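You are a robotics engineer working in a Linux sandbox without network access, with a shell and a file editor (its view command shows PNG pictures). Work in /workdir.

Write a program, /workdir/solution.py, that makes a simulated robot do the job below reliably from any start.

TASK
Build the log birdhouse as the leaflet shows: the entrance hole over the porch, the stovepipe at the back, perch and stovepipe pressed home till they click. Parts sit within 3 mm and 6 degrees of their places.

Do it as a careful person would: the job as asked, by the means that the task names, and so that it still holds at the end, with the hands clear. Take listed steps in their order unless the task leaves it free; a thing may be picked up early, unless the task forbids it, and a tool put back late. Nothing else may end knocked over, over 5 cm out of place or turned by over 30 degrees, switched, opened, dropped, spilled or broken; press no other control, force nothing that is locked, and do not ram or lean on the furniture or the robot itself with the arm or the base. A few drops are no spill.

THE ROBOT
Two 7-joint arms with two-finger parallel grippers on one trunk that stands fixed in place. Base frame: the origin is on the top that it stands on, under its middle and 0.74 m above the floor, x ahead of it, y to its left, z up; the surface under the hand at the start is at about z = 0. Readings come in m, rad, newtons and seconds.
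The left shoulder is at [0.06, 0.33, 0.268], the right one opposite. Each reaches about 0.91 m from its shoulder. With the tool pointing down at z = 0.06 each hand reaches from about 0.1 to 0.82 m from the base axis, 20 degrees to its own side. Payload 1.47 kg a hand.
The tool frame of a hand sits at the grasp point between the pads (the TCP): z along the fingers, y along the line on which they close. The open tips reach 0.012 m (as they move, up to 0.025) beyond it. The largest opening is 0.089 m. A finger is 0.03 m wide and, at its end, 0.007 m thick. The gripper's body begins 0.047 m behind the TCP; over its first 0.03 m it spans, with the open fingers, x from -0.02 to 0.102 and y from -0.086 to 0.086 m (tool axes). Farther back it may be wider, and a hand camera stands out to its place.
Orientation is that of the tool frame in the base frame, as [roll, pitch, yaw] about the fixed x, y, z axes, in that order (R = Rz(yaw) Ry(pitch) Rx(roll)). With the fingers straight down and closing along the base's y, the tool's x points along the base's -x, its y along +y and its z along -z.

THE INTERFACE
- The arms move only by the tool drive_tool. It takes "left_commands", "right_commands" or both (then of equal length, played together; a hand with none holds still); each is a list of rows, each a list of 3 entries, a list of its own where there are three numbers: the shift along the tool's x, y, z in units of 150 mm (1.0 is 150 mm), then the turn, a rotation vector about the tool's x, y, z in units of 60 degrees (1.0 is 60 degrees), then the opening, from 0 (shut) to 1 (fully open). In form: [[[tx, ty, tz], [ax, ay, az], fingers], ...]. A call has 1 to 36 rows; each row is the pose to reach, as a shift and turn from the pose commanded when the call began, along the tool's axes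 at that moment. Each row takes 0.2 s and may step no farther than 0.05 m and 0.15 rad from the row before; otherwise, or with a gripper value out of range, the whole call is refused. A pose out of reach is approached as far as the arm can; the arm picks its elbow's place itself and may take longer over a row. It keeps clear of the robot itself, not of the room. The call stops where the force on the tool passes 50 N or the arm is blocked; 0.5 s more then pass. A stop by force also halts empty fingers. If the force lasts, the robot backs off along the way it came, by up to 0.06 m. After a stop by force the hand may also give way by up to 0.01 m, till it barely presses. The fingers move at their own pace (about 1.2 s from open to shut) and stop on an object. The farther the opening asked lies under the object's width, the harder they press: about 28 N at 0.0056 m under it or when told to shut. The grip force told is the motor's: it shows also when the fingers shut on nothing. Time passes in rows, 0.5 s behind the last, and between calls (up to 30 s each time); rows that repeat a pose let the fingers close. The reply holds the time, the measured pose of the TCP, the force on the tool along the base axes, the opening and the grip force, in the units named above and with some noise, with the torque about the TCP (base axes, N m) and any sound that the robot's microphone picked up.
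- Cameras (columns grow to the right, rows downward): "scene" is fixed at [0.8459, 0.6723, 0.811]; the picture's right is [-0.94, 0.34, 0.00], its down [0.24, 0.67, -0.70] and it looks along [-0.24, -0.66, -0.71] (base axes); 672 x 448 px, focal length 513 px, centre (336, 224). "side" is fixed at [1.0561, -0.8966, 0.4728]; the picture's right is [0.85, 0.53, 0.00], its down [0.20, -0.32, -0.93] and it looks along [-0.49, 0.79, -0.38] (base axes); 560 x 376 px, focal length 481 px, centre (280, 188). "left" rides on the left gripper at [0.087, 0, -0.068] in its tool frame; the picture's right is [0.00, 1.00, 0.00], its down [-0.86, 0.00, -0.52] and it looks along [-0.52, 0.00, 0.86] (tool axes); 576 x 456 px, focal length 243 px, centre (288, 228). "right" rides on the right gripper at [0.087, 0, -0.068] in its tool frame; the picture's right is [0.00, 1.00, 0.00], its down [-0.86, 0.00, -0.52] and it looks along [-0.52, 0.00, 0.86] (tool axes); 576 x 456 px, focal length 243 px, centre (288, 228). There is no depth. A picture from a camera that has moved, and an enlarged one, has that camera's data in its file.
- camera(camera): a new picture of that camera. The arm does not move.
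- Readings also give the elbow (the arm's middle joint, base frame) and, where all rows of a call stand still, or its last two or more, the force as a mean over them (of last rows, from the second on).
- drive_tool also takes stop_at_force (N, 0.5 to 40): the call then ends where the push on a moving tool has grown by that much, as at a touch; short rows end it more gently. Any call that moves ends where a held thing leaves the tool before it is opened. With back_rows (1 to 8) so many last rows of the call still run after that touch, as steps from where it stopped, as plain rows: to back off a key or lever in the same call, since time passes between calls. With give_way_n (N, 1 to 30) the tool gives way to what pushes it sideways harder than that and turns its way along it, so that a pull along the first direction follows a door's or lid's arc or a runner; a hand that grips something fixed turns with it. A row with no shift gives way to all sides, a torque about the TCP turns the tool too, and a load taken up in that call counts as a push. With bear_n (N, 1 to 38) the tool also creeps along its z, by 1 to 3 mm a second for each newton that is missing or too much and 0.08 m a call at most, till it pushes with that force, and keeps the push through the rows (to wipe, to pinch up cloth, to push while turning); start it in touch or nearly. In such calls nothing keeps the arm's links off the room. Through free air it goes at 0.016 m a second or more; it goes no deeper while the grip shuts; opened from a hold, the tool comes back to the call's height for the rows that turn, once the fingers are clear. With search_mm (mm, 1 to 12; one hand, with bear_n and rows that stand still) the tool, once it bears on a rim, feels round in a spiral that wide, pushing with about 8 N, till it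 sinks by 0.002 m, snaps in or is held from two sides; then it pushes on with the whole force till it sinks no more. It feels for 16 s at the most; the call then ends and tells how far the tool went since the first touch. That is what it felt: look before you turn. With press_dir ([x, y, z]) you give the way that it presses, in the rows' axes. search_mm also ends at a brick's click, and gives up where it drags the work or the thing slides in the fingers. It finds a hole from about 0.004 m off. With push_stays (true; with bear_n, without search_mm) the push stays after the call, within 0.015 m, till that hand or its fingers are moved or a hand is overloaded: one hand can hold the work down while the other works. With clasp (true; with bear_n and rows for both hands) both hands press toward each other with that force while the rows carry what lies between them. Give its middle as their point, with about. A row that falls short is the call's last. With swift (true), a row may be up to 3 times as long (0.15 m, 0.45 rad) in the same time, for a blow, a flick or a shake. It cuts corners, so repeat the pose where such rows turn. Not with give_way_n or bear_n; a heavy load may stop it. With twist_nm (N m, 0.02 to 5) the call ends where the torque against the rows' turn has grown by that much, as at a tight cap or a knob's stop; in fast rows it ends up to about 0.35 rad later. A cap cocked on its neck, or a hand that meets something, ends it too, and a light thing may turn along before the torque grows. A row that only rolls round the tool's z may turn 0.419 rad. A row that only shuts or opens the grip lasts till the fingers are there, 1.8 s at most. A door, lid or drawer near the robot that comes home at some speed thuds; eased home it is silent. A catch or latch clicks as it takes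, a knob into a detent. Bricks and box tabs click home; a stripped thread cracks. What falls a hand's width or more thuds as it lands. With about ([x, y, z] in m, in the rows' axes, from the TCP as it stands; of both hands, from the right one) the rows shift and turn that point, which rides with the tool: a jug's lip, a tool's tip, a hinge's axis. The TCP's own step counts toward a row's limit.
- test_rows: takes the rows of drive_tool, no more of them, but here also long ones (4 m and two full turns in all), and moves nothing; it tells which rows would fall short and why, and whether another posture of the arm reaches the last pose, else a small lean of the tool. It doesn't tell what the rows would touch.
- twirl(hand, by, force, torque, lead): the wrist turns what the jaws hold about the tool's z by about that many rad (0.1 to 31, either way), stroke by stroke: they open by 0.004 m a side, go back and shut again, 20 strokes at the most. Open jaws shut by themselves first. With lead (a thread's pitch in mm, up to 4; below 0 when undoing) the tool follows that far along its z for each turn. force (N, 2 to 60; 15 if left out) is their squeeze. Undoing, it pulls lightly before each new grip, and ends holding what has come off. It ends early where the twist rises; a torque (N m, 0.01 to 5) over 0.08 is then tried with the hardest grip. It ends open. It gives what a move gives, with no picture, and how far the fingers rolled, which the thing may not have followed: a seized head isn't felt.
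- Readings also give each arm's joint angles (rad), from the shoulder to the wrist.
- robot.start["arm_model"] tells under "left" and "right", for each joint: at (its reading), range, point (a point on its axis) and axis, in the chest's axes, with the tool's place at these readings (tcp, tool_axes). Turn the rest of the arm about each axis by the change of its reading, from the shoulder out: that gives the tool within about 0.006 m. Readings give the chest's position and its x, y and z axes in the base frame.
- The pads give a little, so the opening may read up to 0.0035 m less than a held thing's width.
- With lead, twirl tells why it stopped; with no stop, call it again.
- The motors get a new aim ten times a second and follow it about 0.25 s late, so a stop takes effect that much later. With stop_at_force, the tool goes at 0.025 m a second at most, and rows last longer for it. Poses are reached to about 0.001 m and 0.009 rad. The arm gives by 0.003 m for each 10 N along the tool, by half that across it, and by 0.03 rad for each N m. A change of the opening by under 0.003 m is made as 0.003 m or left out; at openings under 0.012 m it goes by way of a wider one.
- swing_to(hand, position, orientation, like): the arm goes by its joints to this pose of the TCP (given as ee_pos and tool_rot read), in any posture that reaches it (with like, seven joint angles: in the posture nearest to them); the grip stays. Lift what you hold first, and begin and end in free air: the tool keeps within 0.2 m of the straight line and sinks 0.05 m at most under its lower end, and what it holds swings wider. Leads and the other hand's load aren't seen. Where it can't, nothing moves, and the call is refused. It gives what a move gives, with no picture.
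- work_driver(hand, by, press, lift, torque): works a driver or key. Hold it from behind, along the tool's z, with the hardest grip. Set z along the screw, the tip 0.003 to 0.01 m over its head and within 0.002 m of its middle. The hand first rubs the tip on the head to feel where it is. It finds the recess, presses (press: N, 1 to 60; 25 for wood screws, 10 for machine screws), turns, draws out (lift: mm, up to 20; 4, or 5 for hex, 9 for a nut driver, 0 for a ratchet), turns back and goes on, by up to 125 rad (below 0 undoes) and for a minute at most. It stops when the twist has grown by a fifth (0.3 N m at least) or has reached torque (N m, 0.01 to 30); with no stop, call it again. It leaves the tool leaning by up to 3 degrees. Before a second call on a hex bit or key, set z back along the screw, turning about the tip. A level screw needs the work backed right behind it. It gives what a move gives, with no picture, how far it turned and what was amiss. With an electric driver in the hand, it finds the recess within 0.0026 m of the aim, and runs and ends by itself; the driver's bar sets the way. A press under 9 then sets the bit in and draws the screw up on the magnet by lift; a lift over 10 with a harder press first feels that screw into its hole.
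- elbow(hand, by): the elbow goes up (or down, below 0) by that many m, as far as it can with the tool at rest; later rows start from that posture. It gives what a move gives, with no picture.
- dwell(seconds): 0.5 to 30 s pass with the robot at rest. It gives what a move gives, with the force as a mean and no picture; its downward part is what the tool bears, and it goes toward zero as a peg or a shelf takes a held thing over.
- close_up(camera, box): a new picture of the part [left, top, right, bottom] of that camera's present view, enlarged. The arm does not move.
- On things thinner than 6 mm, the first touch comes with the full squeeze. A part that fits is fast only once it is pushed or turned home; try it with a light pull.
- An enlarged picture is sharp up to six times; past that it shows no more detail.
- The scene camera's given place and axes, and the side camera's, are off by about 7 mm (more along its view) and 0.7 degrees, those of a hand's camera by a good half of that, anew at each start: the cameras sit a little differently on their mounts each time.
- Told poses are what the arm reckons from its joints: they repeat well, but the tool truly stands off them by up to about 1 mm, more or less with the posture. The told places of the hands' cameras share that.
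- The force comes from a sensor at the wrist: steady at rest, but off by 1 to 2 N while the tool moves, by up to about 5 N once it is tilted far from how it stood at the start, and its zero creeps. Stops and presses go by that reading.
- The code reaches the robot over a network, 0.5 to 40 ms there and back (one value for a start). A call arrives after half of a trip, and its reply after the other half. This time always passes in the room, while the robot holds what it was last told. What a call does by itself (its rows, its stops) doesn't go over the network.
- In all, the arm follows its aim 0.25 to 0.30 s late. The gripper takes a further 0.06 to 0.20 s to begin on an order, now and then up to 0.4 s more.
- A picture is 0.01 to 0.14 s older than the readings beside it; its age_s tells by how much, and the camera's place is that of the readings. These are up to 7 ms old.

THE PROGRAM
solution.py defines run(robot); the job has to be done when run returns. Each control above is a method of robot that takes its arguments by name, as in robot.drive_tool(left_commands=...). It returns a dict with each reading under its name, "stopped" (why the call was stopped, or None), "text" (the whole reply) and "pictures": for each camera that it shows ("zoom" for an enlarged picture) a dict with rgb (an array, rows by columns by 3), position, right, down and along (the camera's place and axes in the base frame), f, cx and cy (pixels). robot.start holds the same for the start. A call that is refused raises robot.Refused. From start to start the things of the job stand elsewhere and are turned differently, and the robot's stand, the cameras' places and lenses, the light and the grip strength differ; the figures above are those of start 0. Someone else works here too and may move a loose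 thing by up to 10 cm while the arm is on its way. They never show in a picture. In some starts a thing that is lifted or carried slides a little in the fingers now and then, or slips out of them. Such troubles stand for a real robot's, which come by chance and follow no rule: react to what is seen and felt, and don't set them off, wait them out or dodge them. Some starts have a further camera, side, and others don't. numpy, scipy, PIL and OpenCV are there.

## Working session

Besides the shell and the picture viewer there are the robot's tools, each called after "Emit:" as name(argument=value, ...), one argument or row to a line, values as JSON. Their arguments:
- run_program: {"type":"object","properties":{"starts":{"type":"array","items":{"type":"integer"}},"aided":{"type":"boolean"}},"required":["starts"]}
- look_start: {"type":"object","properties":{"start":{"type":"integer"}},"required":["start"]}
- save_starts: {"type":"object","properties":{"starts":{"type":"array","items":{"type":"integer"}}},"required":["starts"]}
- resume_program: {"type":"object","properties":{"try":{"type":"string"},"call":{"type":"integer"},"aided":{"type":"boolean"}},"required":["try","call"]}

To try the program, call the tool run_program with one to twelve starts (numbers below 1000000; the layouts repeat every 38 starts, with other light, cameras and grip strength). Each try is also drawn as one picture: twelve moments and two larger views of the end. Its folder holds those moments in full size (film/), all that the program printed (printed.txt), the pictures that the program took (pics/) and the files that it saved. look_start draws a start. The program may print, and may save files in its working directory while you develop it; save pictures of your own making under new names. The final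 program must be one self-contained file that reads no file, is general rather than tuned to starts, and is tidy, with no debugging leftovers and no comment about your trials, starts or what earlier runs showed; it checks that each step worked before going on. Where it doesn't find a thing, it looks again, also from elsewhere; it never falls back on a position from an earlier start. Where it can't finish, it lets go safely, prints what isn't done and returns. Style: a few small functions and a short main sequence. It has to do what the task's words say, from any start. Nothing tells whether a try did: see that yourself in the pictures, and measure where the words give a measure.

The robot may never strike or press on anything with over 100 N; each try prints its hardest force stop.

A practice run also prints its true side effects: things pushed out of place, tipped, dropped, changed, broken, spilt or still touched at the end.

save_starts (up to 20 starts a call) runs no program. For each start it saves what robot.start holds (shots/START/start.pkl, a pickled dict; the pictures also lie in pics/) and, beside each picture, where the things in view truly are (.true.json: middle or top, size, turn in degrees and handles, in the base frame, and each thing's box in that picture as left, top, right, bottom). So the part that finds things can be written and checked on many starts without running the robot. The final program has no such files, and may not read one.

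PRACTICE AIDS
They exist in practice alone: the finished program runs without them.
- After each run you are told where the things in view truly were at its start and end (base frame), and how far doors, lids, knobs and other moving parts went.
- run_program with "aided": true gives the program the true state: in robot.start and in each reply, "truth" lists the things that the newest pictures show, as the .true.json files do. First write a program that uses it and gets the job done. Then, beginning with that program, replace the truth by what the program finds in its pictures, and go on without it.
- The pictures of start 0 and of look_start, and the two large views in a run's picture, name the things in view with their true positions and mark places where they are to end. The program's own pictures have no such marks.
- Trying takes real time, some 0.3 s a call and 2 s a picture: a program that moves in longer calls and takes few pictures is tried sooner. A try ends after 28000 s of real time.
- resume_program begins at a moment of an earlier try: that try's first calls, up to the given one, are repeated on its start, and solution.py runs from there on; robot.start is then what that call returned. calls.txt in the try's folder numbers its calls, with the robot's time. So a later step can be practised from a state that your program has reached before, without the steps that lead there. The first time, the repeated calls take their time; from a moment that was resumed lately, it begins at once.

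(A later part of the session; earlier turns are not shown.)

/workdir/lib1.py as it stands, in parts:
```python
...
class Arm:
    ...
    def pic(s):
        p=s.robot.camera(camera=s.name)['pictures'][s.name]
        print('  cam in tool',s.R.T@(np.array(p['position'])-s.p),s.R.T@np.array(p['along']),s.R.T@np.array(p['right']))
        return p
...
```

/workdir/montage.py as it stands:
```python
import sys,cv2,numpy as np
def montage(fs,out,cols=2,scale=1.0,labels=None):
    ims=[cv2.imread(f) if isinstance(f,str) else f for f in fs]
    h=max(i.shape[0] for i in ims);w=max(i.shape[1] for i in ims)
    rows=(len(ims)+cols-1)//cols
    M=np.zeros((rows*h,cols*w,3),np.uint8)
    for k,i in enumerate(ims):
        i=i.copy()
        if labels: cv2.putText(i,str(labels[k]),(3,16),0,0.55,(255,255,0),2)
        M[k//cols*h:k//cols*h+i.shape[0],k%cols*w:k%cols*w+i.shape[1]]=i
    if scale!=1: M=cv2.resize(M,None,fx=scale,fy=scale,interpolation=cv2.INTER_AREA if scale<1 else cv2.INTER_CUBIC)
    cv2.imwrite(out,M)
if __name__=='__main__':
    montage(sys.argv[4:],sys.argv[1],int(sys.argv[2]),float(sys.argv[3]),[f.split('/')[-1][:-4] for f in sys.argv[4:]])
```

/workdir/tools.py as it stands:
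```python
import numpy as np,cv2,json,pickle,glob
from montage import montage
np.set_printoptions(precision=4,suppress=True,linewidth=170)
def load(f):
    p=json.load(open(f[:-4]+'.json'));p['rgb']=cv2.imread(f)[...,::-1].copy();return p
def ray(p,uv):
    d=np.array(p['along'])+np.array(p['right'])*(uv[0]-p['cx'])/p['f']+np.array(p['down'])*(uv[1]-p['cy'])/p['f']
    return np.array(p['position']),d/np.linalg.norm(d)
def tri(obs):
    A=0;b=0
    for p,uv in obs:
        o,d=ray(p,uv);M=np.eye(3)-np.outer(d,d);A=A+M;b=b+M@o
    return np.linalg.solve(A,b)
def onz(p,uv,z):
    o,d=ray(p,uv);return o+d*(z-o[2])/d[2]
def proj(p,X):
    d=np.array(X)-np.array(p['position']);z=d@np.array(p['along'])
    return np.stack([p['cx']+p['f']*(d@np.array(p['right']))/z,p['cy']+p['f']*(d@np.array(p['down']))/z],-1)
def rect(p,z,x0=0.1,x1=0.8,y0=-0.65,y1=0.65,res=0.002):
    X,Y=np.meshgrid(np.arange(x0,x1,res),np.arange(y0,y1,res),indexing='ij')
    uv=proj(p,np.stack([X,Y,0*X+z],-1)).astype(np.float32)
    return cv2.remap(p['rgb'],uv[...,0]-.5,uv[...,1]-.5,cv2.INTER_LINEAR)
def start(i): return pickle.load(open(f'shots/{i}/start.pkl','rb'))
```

View /workdir/v/a.png

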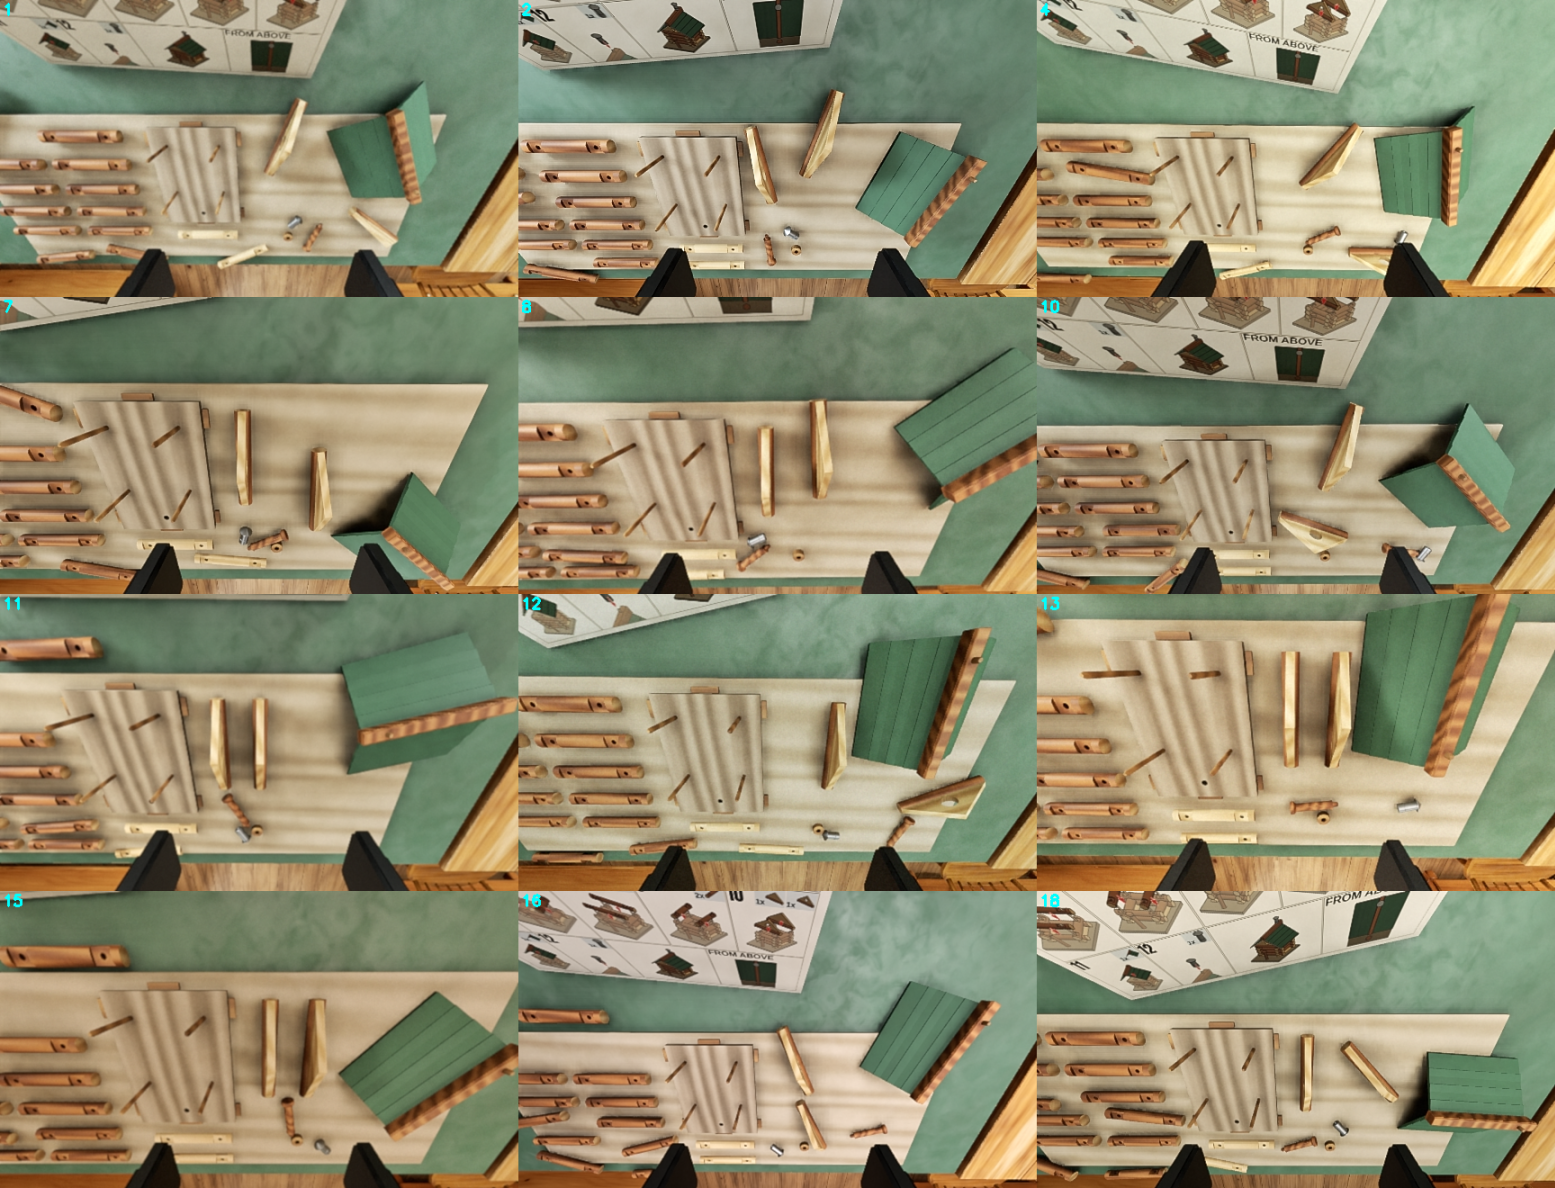

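```bash
mkdir -p /workdir/src; cd /workdir; cat > core0.py <<'E'
import cv2, numpy as np
from scipy.spatial.transform import Rotation
MM=0.001
def frame(p=(0,0,0),R=np.eye(3)):
    T=np.eye(4);T[:3,:3]=R;T[:3,3]=p;return T
def twist(v): return frame(v[:3],Rotation.from_rotvec(v[3:]).as_matrix())
def turn(axis,deg): return twist(np.r_[0,0,0,np.eye(3)['xyz'.index(axis)]*np.radians(deg)])
def carry(T,X): return np.asarray(X)@T[:3,:3].T+T[:3,3]
inv=np.linalg.inv
def ramp(x,a,b): return np.clip((x-a)/(b-a),0,1)
ANG=np.linspace(0,2*np.pi,48,endpoint=False)
def lathe(profile,lo=-1,hi=1):
    return np.array([(x*MM,r*MM*np.cos(a),np.clip(r*MM*np.sin(a),lo,hi)) for x,r in profile for a in ANG])
def clipped(x0,x1,r,lo,hi):
    z=np.clip(r*np.sin(ANG),lo,hi);y=np.sign(np.cos(ANG))*np.sqrt(r*r-z*z)
    return np.concatenate([np.c_[0*z+x,y,z] for x in(x0,x1)])*MM
def post(x,y,profile): return lathe(profile)[:,[1,2,0]]+[x*MM,y*MM,0]
def prism(xz,y): return np.array([(x,s*y,z) for x,z in xz for s in(-1,1)])*MM
class View:
    def __init__(s,pic,mount=np.eye(4),gap=0.089):
        s.f,s.c=pic['f'],np.array([pic['cx'],pic['cy']])-.5
        R=np.array([pic['right'],pic['down'],pic['along']]).T
        s.told=frame(pic['position'],Rotation.from_matrix(R).as_matrix());s.mount=mount
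        s.rgb=pic['rgb'].astype(np.float32)
    def project(s,X,mount=None):
        P=carry(inv(s.told@(s.mount if mount is None else mount)),X)
        return P[...,:2]/np.maximum(P[...,2:],.005)*s.f+s.c
    def at(s,img,uv):
        uv=uv.astype(np.float32);return cv2.remap(img,uv[...,0],uv[...,1],cv2.INTER_LINEAR,borderMode=cv2.BORDER_REPLICATE)
def hull(uv):
    i=cv2.convexHull(uv.astype(np.float32),returnPoints=False).ravel()
    e=np.roll(uv[i],-1,0)-uv[i];L=np.linalg.norm(e,axis=1)+1e-9
    return i,np.c_[e[:,1],-e[:,0]]/L[:,None],L
def depth_in(uv,h,P):
    i,n,L=h;return (P@n.T-(uv[i]*n).sum(1)).max(1)
def outline(v,solids,T,step=4):
    uvs=[v.project(carry(T,V)) for V,c in solids];hs=[hull(u) for u in uvs];out=[]
    for k,((V,c),uv,(i,n,L)) in enumerate(zip(solids,uvs,hs)):
        cs=np.r_[0,np.cumsum(L)];s=np.arange(step/2,cs[-1],step);j=np.searchsorted(cs,s)-1;t=((s-cs[j])/L[j])[:,None]
        X=V[i[j]]*(1-t)+V[np.roll(i,-1)[j]]*t;P=v.project(carry(T,X));N=n[j]
        ok=(P>3).all(1)&(P<np.array(v.rgb.shape[1::-1])-4).all(1)
        for m in range(len(solids)):
            if m!=k and (m>k or solids[m][1]==c): ok&=depth_in(uvs[m],hs[m],P+N*.7)>0
        out.append((k,X[ok],P[ok],N[ok]))
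    return out
E
cat > shapefit.py <<'E'
from tools import *
from core0 import *
from scipy.optimize import least_squares
def edges(v,P,N,reach):
    s=np.arange(-reach-2,reach+2.01,.5)
    C=v.at(v.rgb,P[:,None]+N[:,None]*s[:,None])
    g=np.linalg.norm(C[:,3:]-C[:,:-3],axis=2);sm=(s[3:]+s[:-3])/2
    sc=g*np.exp(-.5*(sm/reach)**2);j=sc[:,1:-1].argmax(1)+1;r=np.arange(len(P))
    a,b,c=g[r,j-1],g[r,j],g[r,j+1];d=np.clip((a-c)/(2*(a-2*b+c)-1e-6),-1,1)*.5
    return P+N*(sm[j]+d)[:,None],b,C[r,np.clip(j-3,0,None)],C[r,np.clip(j+6,0,len(s)-1)]
def fingers(v,P):
    q=(P-v.c)/v.f*243.1
    return (q[:,1]>40)&(np.abs(q[:,0])>90)|(q[:,1]>180)
def fitshape(build,x0,views,reaches=(8,5,3,2,2),prior=None,mountof=None,keep=None,shift=0):
    "build(x)->solids,T ; optional mountof(x,view)"
    x=np.array(x0,float);n=len(x)
    for reach in reaches:
        solids,T=build(x);obs=[]
        for v in views:
            if mountof: v.mount=mountof(x,v)
            o=[]
            for k,X,P,N in outline(v,solids,T,5):
                if len(P)==0 or solids[k][1]=='none': continue
                Q,g,ci,co=edges(v,P,N,reach)
                ok=(g>12)&~fingers(v,P)
                if keep: ok&=keep(solids[k][1],ci,co)
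                if ok.any(): o.append((k,Q[ok]))
            obs.append(o)
        def res(y):
            solids,T=build(y[:n]);r=[]
            for iv,(v,o) in enumerate(zip(views,obs)):
                for k,Q in o:
                    uv=v.project(carry(T,solids[k][0]),mountof(y[:n],v) if mountof else None)+(y[n+2*iv:n+2*iv+2] if shift else 0)
                    r.append(depth_in(uv,hull(uv),Q))
            if shift: r.append(y[n:]/shift)
            if prior is not None: r.append((y[:n]-x0)/prior*.3)
            return np.concatenate(r)
        y=np.r_[x,np.zeros(2*len(views) if shift else 0)]
        for it in range(3):
            r=res(y);J=np.array([(res(y+.05*e)-r)/.05 for e in np.eye(len(y))]).T
            w=1/(1+(r/(reach*.25))**2);w[-(n if prior is not None else 1):]=1
            y=y-np.linalg.solve(J.T@(J*w[:,None])+1e-3*np.eye(len(y)),J.T@(w*r))
        x=y[:n]
    print('n',len(r),'med',np.median(np.abs(r)).round(3),'x',x.round(2))
    return x
def draw(v,solids,T,crop=None):
    im=v.rgb[...,::-1].astype(np.uint8).copy()
    o=outline(v,solids,T,5);P=np.concatenate([a[2] for a in o])
    if crop and len(P):
        c=(P.max(0)+P.min(0))/2;k=min(6,crop/((P.max(0)-P.min(0)).max()+30))
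        im=cv2.warpAffine(im,np.array([[k,0,crop/2-k*c[0]],[0,k,crop/2-k*c[1]]]),(crop,crop),flags=cv2.INTER_CUBIC);P=(P-c)*k+crop/2
    for p in P: cv2.circle(im,tuple(np.round(p*16).astype(int).tolist()),12,(255,255,0),-1,cv2.LINE_AA,4)
    return im
def pose(x): return frame(np.array(x[:3])*MM)@turn('z',x[3])
def red(c): return np.log((c[:,0]+4)/(c[:,1]+4))
def L(r,n): return load(glob.glob(f'runs/{r:03d}_start*/pics/{n:03d}_*.png')[0])
E
cat > m_base.py <<'E'
from shapefit import *
def base(x):
    d,h,r,rt,tp,hx,hr=x[4:11]
    return [(post(hx,0,[(0,hr)]),'dark')]+[(post(a*d,b*d,[(0,r),(h-tp,r),(h,rt)]),'red') for a in(-1,1) for b in(-1,1)],pose(x)
def keep(c,ci,co): return (red(ci)>red(co)+.05) if c=='red' else ci[:,1]<co[:,1]*.7
M={}
for name,ids in(('right',(7,13,18,23,27,32,37)),('left',(50,55,60,64,69,74,78))):
    vs=[View(L(9,i)) for i in ids]
    mo=lambda x,v:twist(np.r_[x[11:14]*MM,np.radians(x[14:17]/5)])
    x0=np.array([467,-48,21,0,48,79,3,1.6,5,98,4,0,0,0,0,0,0.])
    pr=np.r_[9,9,9,1,.01,9,.01,.01,.01,3,.01,[4]*3,[2]*3]
    x=fitshape(base,x0,vs,(14,10,7,5,3),pr,mo,keep)
    pr[4:11]=[2,9,1,1,3,3,1]
    x=fitshape(base,x,vs,(3,2,2),pr,mo,keep)
    M[name]=mo(x,None)
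    if name=='right':montage([draw(v,*base(x)) for v in vs[:6]],'v/a.png',3)
pickle.dump(M,open('mount0.pkl','wb'))
E
time python3 m_base.py
```

```text
n 391 med 0.369 x [466.55 -48.98  20.12   0.57  48.    81.46   2.96   1.6    5.    99.79   4.    -3.21   0.39  -1.71  -0.78   1.09  -1.83]
n 840 med 0.181 x [465.15 -48.9   20.22  -0.25  48.06  80.32   2.75   2.1    2.07  99.96   4.13  -2.72   0.19  -2.16  -1.    -0.84   1.52]
n 847 med 0.237 x [464.53 -50.56  19.59  -0.4   48.01  81.88   2.86   1.6    5.   100.07   4.01   0.81   0.76   6.12  -2.25  -0.62   2.3 ]
n 862 med 0.194 x [464.44 -50.58  19.26  -0.38  48.26  81.98   2.76   1.9    3.2  100.64   4.18   0.75   0.98   4.75  -2.02  -0.55   2.12]
real	0m5.877s
user	0m5.802s
sys	0m0.143s
```

View /workdir/v/a.png

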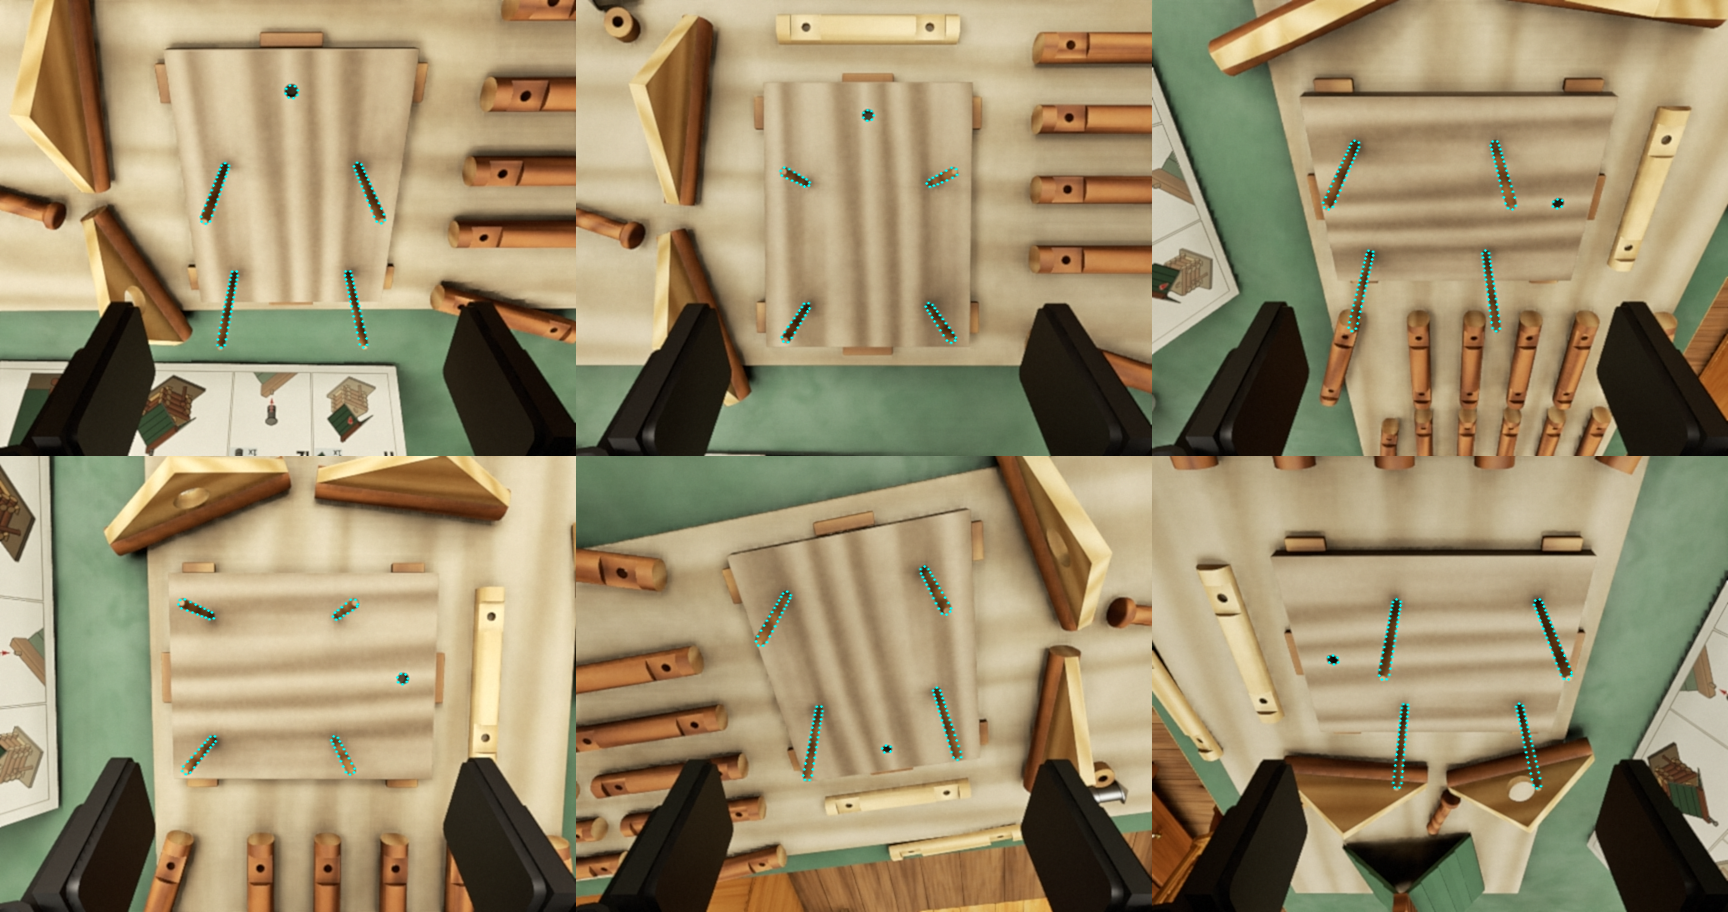

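```bash
cd /workdir; ls -la; ls runs shots; cat tools.py kin.py lib1.py
```

```text
total 80
drwxr-xr-x  8 agent agent 4096 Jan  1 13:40 .
drwxr-xr-x 22 root  root  4096 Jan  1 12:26 ..
-rw-r--r--  1 agent agent 1241 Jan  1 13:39 colstat.py
-rw-r--r--  1 agent agent 2459 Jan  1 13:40 core0.py
-rw-r--r--  1 agent agent  731 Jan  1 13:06 kin.py
-rw-r--r--  1 agent agent 2180 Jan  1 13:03 lib0.py
-rw-r--r--  1 agent agent 2898 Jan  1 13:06 lib1.py
-rw-r--r--  1 agent agent  854 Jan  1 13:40 m_base.py
-rw-r--r--  1 agent agent  768 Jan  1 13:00 montage.py
-rw-r--r--  1 agent agent  457 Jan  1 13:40 mount0.pkl
drwxr-xr-x  2 agent agent 4096 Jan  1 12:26 pics
drwxr-xr-x 11 agent agent 4096 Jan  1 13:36 runs
-rw-r--r--  1 agent agent 2846 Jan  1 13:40 shapefit.py
drwxr-xr-x 22 agent agent 4096 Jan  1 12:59 shots
-rw-r--r--  1 agent agent 4689 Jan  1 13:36 solution.py
drwxr-xr-x  2 agent agent 4096 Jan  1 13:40 src
drwxr-xr-x  3 agent agent 4096 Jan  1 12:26 start0
-rw-r--r--  1 agent agent 1139 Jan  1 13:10 tools.py
drwxr-xr-x  2 agent agent 4096 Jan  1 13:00 v
runs:
002_start0
003_start0
004_start0
005_start0
006_start0
007_start0
008_start0
009_start0
010_start0

shots:
0
1
10
11
12
13
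14
15
16
17
18
19
2
3
4
5
6
7
8
9
import numpy as np,cv2,json,pickle,glob
from montage import montage
np.set_printoptions(precision=4,suppress=True,linewidth=170)
def load(f):
    p=json.load(open(f[:-4]+'.json'));p['rgb']=cv2.imread(f)[...,::-1].copy();return p
def ray(p,uv):
    d=np.array(p['along'])+np.array(p['right'])*(uv[0]-p['cx'])/p['f']+np.array(p['down'])*(uv[1]-p['cy'])/p['f']
    return np.array(p['position']),d/np.linalg.norm(d)
def tri(obs):
    A=0;b=0
    for p,uv in obs:
        o,d=ray(p,uv);M=np.eye(3)-np.outer(d,d);A=A+M;b=b+M@o
    return np.linalg.solve(A,b)
def onz(p,uv,z):
    o,d=ray(p,uv);return o+d*(z-o[2])/d[2]
def proj(p,X):
    d=np.array(X)-np.array(p['position']);z=d@np.array(p['along'])
    return np.stack([p['cx']+p['f']*(d@np.array(p['right']))/z,p['cy']+p['f']*(d@np.array(p['down']))/z],-1)
def rect(p,z,x0=0.1,x1=0.8,y0=-0.65,y1=0.65,res=0.002):
    X,Y=np.meshgrid(np.arange(x0,x1,res),np.arange(y0,y1,res),indexing='ij')
    uv=proj(p,np.stack([X,Y,0*X+z],-1)).astype(np.float32)
    return cv2.remap(p['rgb'],uv[...,0]-.5,uv[...,1]-.5,cv2.INTER_LINEAR)
def start(i): return pickle.load(open(f'shots/{i}/start.pkl','rb'))
import numpy as np
from scipy.spatial.transform import Rotation as Rot
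class Kin:
    def __init__(s,start,name):
        m=start['arm_model'][name];s.at=np.array(m['at']);s.lim=np.array(m['range'])
        s.o=np.array(start['chest position'])
        s.pt=np.array(m['point'])+s.o;s.ax=np.array(m['axis']);s.ax/=np.linalg.norm(s.ax,axis=1)[:,None]
        s.tcp=np.array(m['tcp'])+s.o;s.R0=np.array(m['tool_axes']).T
    def fk(s,q):
        R=np.eye(3);t=np.zeros(3);P=[];A=[]
        Rs=Rot.from_rotvec(s.ax*(q-s.at)[:,None]).as_matrix()
        for i in range(7):
            P.append(R@s.pt[i]+t);A.append(R@s.ax[i])
            t=t+R@(s.pt[i]-Rs[i]@s.pt[i]);R=R@Rs[i]
        return R@s.tcp+t,R@s.R0,np.array(P),np.array(A)
import numpy as np, time, pickle
from scipy.spatial.transform import Rotation as Rot
np.set_printoptions(precision=4,suppress=True,linewidth=170)
def down(yaw):
    c,s=np.cos(np.radians(yaw)),np.sin(np.radians(yaw))
    return np.array([[c,s,0],[s,-c,0],[0,0,-1.]])
def rot(ax,deg): return Rot.from_rotvec(np.array(ax,float)*np.radians(deg)).as_matrix()
class Arm:
    def __init__(s,robot,name):
        s.robot=robot;s.name=name;s.take(robot.start);s.grip=1.0 if s.gap>0.085 else 0.;s.cp,s.cR=s.p,s.R
    def take(s,r):
        s.r=r;n=s.name
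        s.p=np.array(r[n+'_ee_pos']);s.R=Rot.from_euler('xyz',r[n+'_tool_rot']).as_matrix()
        s.q=np.array(r[n+'_joint angles']);s.F=np.array(r[n+'_force']);s.T=np.array(r[n+'_ft_torque']);s.gap=r[n+'_finger_gap'];s.gf=r[n+'_grasp_force']
    def go(s,p=None,R=None,grip=None,step=0.04,astep=0.14,hold=0,**kw):
        R=s.cR if R is None else R;p=s.cp if p is None else np.array(p,float)
        if grip is not None: s.grip=grip
        d=s.cR.T@(p-s.cp);w=Rot.from_matrix(s.cR.T@R).as_rotvec()
        n=max(1,int(np.ceil(np.linalg.norm(d)/step)),int(np.ceil(np.linalg.norm(w)/astep)))
        rows=[[(d*k/n/0.15).tolist(),(w*k/n/(np.pi/3)).tolist(),s.grip] for k in list(range(1,n+1))+[n]*hold]
        r=s.robot.drive_tool(**{s.name+'_commands':rows},**kw);s.take(r)
        s.cp,s.cR=(s.p,s.R) if r['stopped'] else (p,R)
        s.say(p,R);return r
    def say(s,p,R):
        print(s.name,'t',s.r['clock'],'to',p,'err',(s.p-p)*1000,np.degrees(Rot.from_matrix(s.R@R.T).as_rotvec()).round(2),'q',s.q,'F',s.F,'gap',s.gap,s.gf,s.r['stopped'],[k for k in s.r if not k.startswith(('left','right','chest','stopped','text','clock','pictures','truth'))])
    def swing(s,p,R,like=None):
        kw={} if like is None else {'like':[float(x) for x in like]}
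        r=s.robot.swing_to(hand=s.name,position=[float(x) for x in p],orientation=Rot.from_matrix(R).as_euler('xyz').tolist(),**kw);s.take(r)
        s.cp,s.cR=np.array(p,float),R;s.say(s.cp,R)
    def pic(s):
        p=s.robot.camera(camera=s.name)['pictures'][s.name]
        print('  cam in tool',s.R.T@(np.array(p['position'])-s.p),s.R.T@np.array(p['along']),s.R.T@np.array(p['right']))
        return p
def proj(p,X):
    d=np.array(X)-np.array(p['position']);z=d@np.array(p['along'])
    return np.stack([p['cx']+p['f']*(d@np.array(p['right']))/z,p['cy']+p['f']*(d@np.array(p['down']))/z],-1)
def zoom(robot,cam,pic,X,k):
    u,v=proj(pic,X);h,w=pic['rgb'].shape[:2];a,b=w/k/2,h/k/2
    u=np.clip(u,a,w-a);v=np.clip(v,b,h-b)
    return robot.close_up(camera=cam,box=[int(u-a),int(v-b),int(u+a),int(v+b)])['pictures']['zoom']
CAMP=np.array([0.087,0,-0.067])
def view_pose(X,dist,az,el):
    a,e=np.radians(az),np.radians(el)
    u=np.array([np.cos(a)*np.cos(e),np.sin(a)*np.cos(e),np.sin(e)])
    R=rot([-np.sin(a),np.cos(a),0],90-el-31.1)@down(az)
    return np.array(X)+dist*u-R@CAMP,R
```

```bash
cd /workdir; cat core0.py shapefit.py m_base.py montage.py
```

```text
import cv2, numpy as np
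from scipy.spatial.transform import Rotation
MM=0.001
def frame(p=(0,0,0),R=np.eye(3)):
    T=np.eye(4);T[:3,:3]=R;T[:3,3]=p;return T
def twist(v): return frame(v[:3],Rotation.from_rotvec(v[3:]).as_matrix())
def turn(axis,deg): return twist(np.r_[0,0,0,np.eye(3)['xyz'.index(axis)]*np.radians(deg)])
def carry(T,X): return np.asarray(X)@T[:3,:3].T+T[:3,3]
inv=np.linalg.inv
def ramp(x,a,b): return np.clip((x-a)/(b-a),0,1)
ANG=np.linspace(0,2*np.pi,48,endpoint=False)
def lathe(profile,lo=-1,hi=1):
    return np.array([(x*MM,r*MM*np.cos(a),np.clip(r*MM*np.sin(a),lo,hi)) for x,r in profile for a in ANG])
def clipped(x0,x1,r,lo,hi):
    z=np.clip(r*np.sin(ANG),lo,hi);y=np.sign(np.cos(ANG))*np.sqrt(r*r-z*z)
    return np.concatenate([np.c_[0*z+x,y,z] for x in(x0,x1)])*MM
def post(x,y,profile): return lathe(profile)[:,[1,2,0]]+[x*MM,y*MM,0]
def prism(xz,y): return np.array([(x,s*y,z) for x,z in xz for s in(-1,1)])*MM
class View:
    def __init__(s,pic,mount=np.eye(4),gap=0.089):
        s.f,s.c=pic['f'],np.array([pic['cx'],pic['cy']])-.5
        R=np.array([pic['right'],pic['down'],pic['along']]).T
        s.told=frame(pic['position'],Rotation.from_matrix(R).as_matrix());s.mount=mount
        s.rgb=pic['rgb'].astype(np.float32)
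    def project(s,X,mount=None):
        P=carry(inv(s.told@(s.mount if mount is None else mount)),X)
        return P[...,:2]/np.maximum(P[...,2:],.005)*s.f+s.c
    def at(s,img,uv):
        uv=uv.astype(np.float32);return cv2.remap(img,uv[...,0],uv[...,1],cv2.INTER_LINEAR,borderMode=cv2.BORDER_REPLICATE)
def hull(uv):
    i=cv2.convexHull(uv.astype(np.float32),returnPoints=False).ravel()
    e=np.roll(uv[i],-1,0)-uv[i];L=np.linalg.norm(e,axis=1)+1e-9
    return i,np.c_[e[:,1],-e[:,0]]/L[:,None],L
def depth_in(uv,h,P):
    i,n,L=h;return (P@n.T-(uv[i]*n).sum(1)).max(1)
def outline(v,solids,T,step=4):
    uvs=[v.project(carry(T,V)) for V,c in solids];hs=[hull(u) for u in uvs];out=[]
    for k,((V,c),uv,(i,n,L)) in enumerate(zip(solids,uvs,hs)):
        cs=np.r_[0,np.cumsum(L)];s=np.arange(step/2,cs[-1],step);j=np.searchsorted(cs,s)-1;t=((s-cs[j])/L[j])[:,None]
        X=V[i[j]]*(1-t)+V[np.roll(i,-1)[j]]*t;P=v.project(carry(T,X));N=n[j]
        ok=(P>3).all(1)&(P<np.array(v.rgb.shape[1::-1])-4).all(1)
        for m in range(len(solids)):
            if m!=k and (m>k or solids[m][1]==c): ok&=depth_in(uvs[m],hs[m],P+N*.7)>0
        out.append((k,X[ok],P[ok],N[ok]))
    return out
from tools import *
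from core0 import *
from scipy.optimize import least_squares
def edges(v,P,N,reach):
    s=np.arange(-reach-2,reach+2.01,.5)
    C=v.at(v.rgb,P[:,None]+N[:,None]*s[:,None])
    g=np.linalg.norm(C[:,3:]-C[:,:-3],axis=2);sm=(s[3:]+s[:-3])/2
    sc=g*np.exp(-.5*(sm/reach)**2);j=sc[:,1:-1].argmax(1)+1;r=np.arange(len(P))
    a,b,c=g[r,j-1],g[r,j],g[r,j+1];d=np.clip((a-c)/(2*(a-2*b+c)-1e-6),-1,1)*.5
    return P+N*(sm[j]+d)[:,None],b,C[r,np.clip(j-3,0,None)],C[r,np.clip(j+6,0,len(s)-1)]
def fingers(v,P):
    q=(P-v.c)/v.f*243.1
    return (q[:,1]>40)&(np.abs(q[:,0])>90)|(q[:,1]>180)
def fitshape(build,x0,views,reaches=(8,5,3,2,2),prior=None,mountof=None,keep=None,shift=0):
    "build(x)->solids,T ; optional mountof(x,view)"
    x=np.array(x0,float);n=len(x)
    for reach in reaches:
        solids,T=build(x);obs=[]
        for v in views:
            if mountof: v.mount=mountof(x,v)
            o=[]
            for k,X,P,N in outline(v,solids,T,5):
                if len(P)==0 or solids[k][1]=='none': continue
                Q,g,ci,co=edges(v,P,N,reach)
                ok=(g>12)&~fingers(v,P)
                if keep: ok&=keep(solids[k][1],ci,co)
                if ok.any(): o.append((k,Q[ok]))
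            obs.append(o)
        def res(y):
            solids,T=build(y[:n]);r=[]
            for iv,(v,o) in enumerate(zip(views,obs)):
                for k,Q in o:
                    uv=v.project(carry(T,solids[k][0]),mountof(y[:n],v) if mountof else None)+(y[n+2*iv:n+2*iv+2] if shift else 0)
                    r.append(depth_in(uv,hull(uv),Q))
            if shift: r.append(y[n:]/shift)
            if prior is not None: r.append((y[:n]-x0)/prior*.3)
            return np.concatenate(r)
        y=np.r_[x,np.zeros(2*len(views) if shift else 0)]
        for it in range(3):
            r=res(y);J=np.array([(res(y+.05*e)-r)/.05 for e in np.eye(len(y))]).T
            w=1/(1+(r/(reach*.25))**2);w[-(n if prior is not None else 1):]=1
            y=y-np.linalg.solve(J.T@(J*w[:,None])+1e-3*np.eye(len(y)),J.T@(w*r))
        x=y[:n]
    print('n',len(r),'med',np.median(np.abs(r)).round(3),'x',x.round(2))
    return x
def draw(v,solids,T,crop=None):
    im=v.rgb[...,::-1].astype(np.uint8).copy()
    o=outline(v,solids,T,5);P=np.concatenate([a[2] for a in o])
    if crop and len(P):
        c=(P.max(0)+P.min(0))/2;k=min(6,crop/((P.max(0)-P.min(0)).max()+30))
        im=cv2.warpAffine(im,np.array([[k,0,crop/2-k*c[0]],[0,k,crop/2-k*c[1]]]),(crop,crop),flags=cv2.INTER_CUBIC);P=(P-c)*k+crop/2
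    for p in P: cv2.circle(im,tuple(np.round(p*16).astype(int).tolist()),12,(255,255,0),-1,cv2.LINE_AA,4)
    return im
def pose(x): return frame(np.array(x[:3])*MM)@turn('z',x[3])
def red(c): return np.log((c[:,0]+4)/(c[:,1]+4))
def L(r,n): return load(glob.glob(f'runs/{r:03d}_start*/pics/{n:03d}_*.png')[0])
from shapefit import *
def base(x):
    d,h,r,rt,tp,hx,hr=x[4:11]
    return [(post(hx,0,[(0,hr)]),'dark')]+[(post(a*d,b*d,[(0,r),(h-tp,r),(h,rt)]),'red') for a in(-1,1) for b in(-1,1)],pose(x)
def keep(c,ci,co): return (red(ci)>red(co)+.05) if c=='red' else ci[:,1]<co[:,1]*.7
M={}
for name,ids in(('right',(7,13,18,23,27,32,37)),('left',(50,55,60,64,69,74,78))):
    vs=[View(L(9,i)) for i in ids]
    mo=lambda x,v:twist(np.r_[x[11:14]*MM,np.radians(x[14:17]/5)])
    x0=np.array([467,-48,21,0,48,79,3,1.6,5,98,4,0,0,0,0,0,0.])
    pr=np.r_[9,9,9,1,.01,9,.01,.01,.01,3,.01,[4]*3,[2]*3]
    x=fitshape(base,x0,vs,(14,10,7,5,3),pr,mo,keep)
    pr[4:11]=[2,9,1,1,3,3,1]
    x=fitshape(base,x,vs,(3,2,2),pr,mo,keep)
    M[name]=mo(x,None)
    if name=='right':montage([draw(v,*base(x)) for v in vs[:6]],'v/a.png',3)
pickle.dump(M,open('mount0.pkl','wb'))
import sys,cv2,numpy as np
def montage(fs,out,cols=2,scale=1.0,labels=None):
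    ims=[cv2.imread(f) if isinstance(f,str) else f for f in fs]
    h=max(i.shape[0] for i in ims);w=max(i.shape[1] for i in ims)
    rows=(len(ims)+cols-1)//cols
    M=np.zeros((rows*h,cols*w,3),np.uint8)
    for k,i in enumerate(ims):
        i=i.copy()
        if labels: cv2.putText(i,str(labels[k]),(3,16),0,0.55,(255,255,0),2)
        M[k//cols*h:k//cols*h+i.shape[0],k%cols*w:k%cols*w+i.shape[1]]=i
    if scale!=1: M=cv2.resize(M,None,fx=scale,fy=scale,interpolation=cv2.INTER_AREA if scale<1 else cv2.INTER_CUBIC)
    cv2.imwrite(out,M)
if __name__=='__main__':
    montage(sys.argv[4:],sys.argv[1],int(sys.argv[2]),float(sys.argv[3]),[f.split('/')[-1][:-4] for f in sys.argv[4:]])
```

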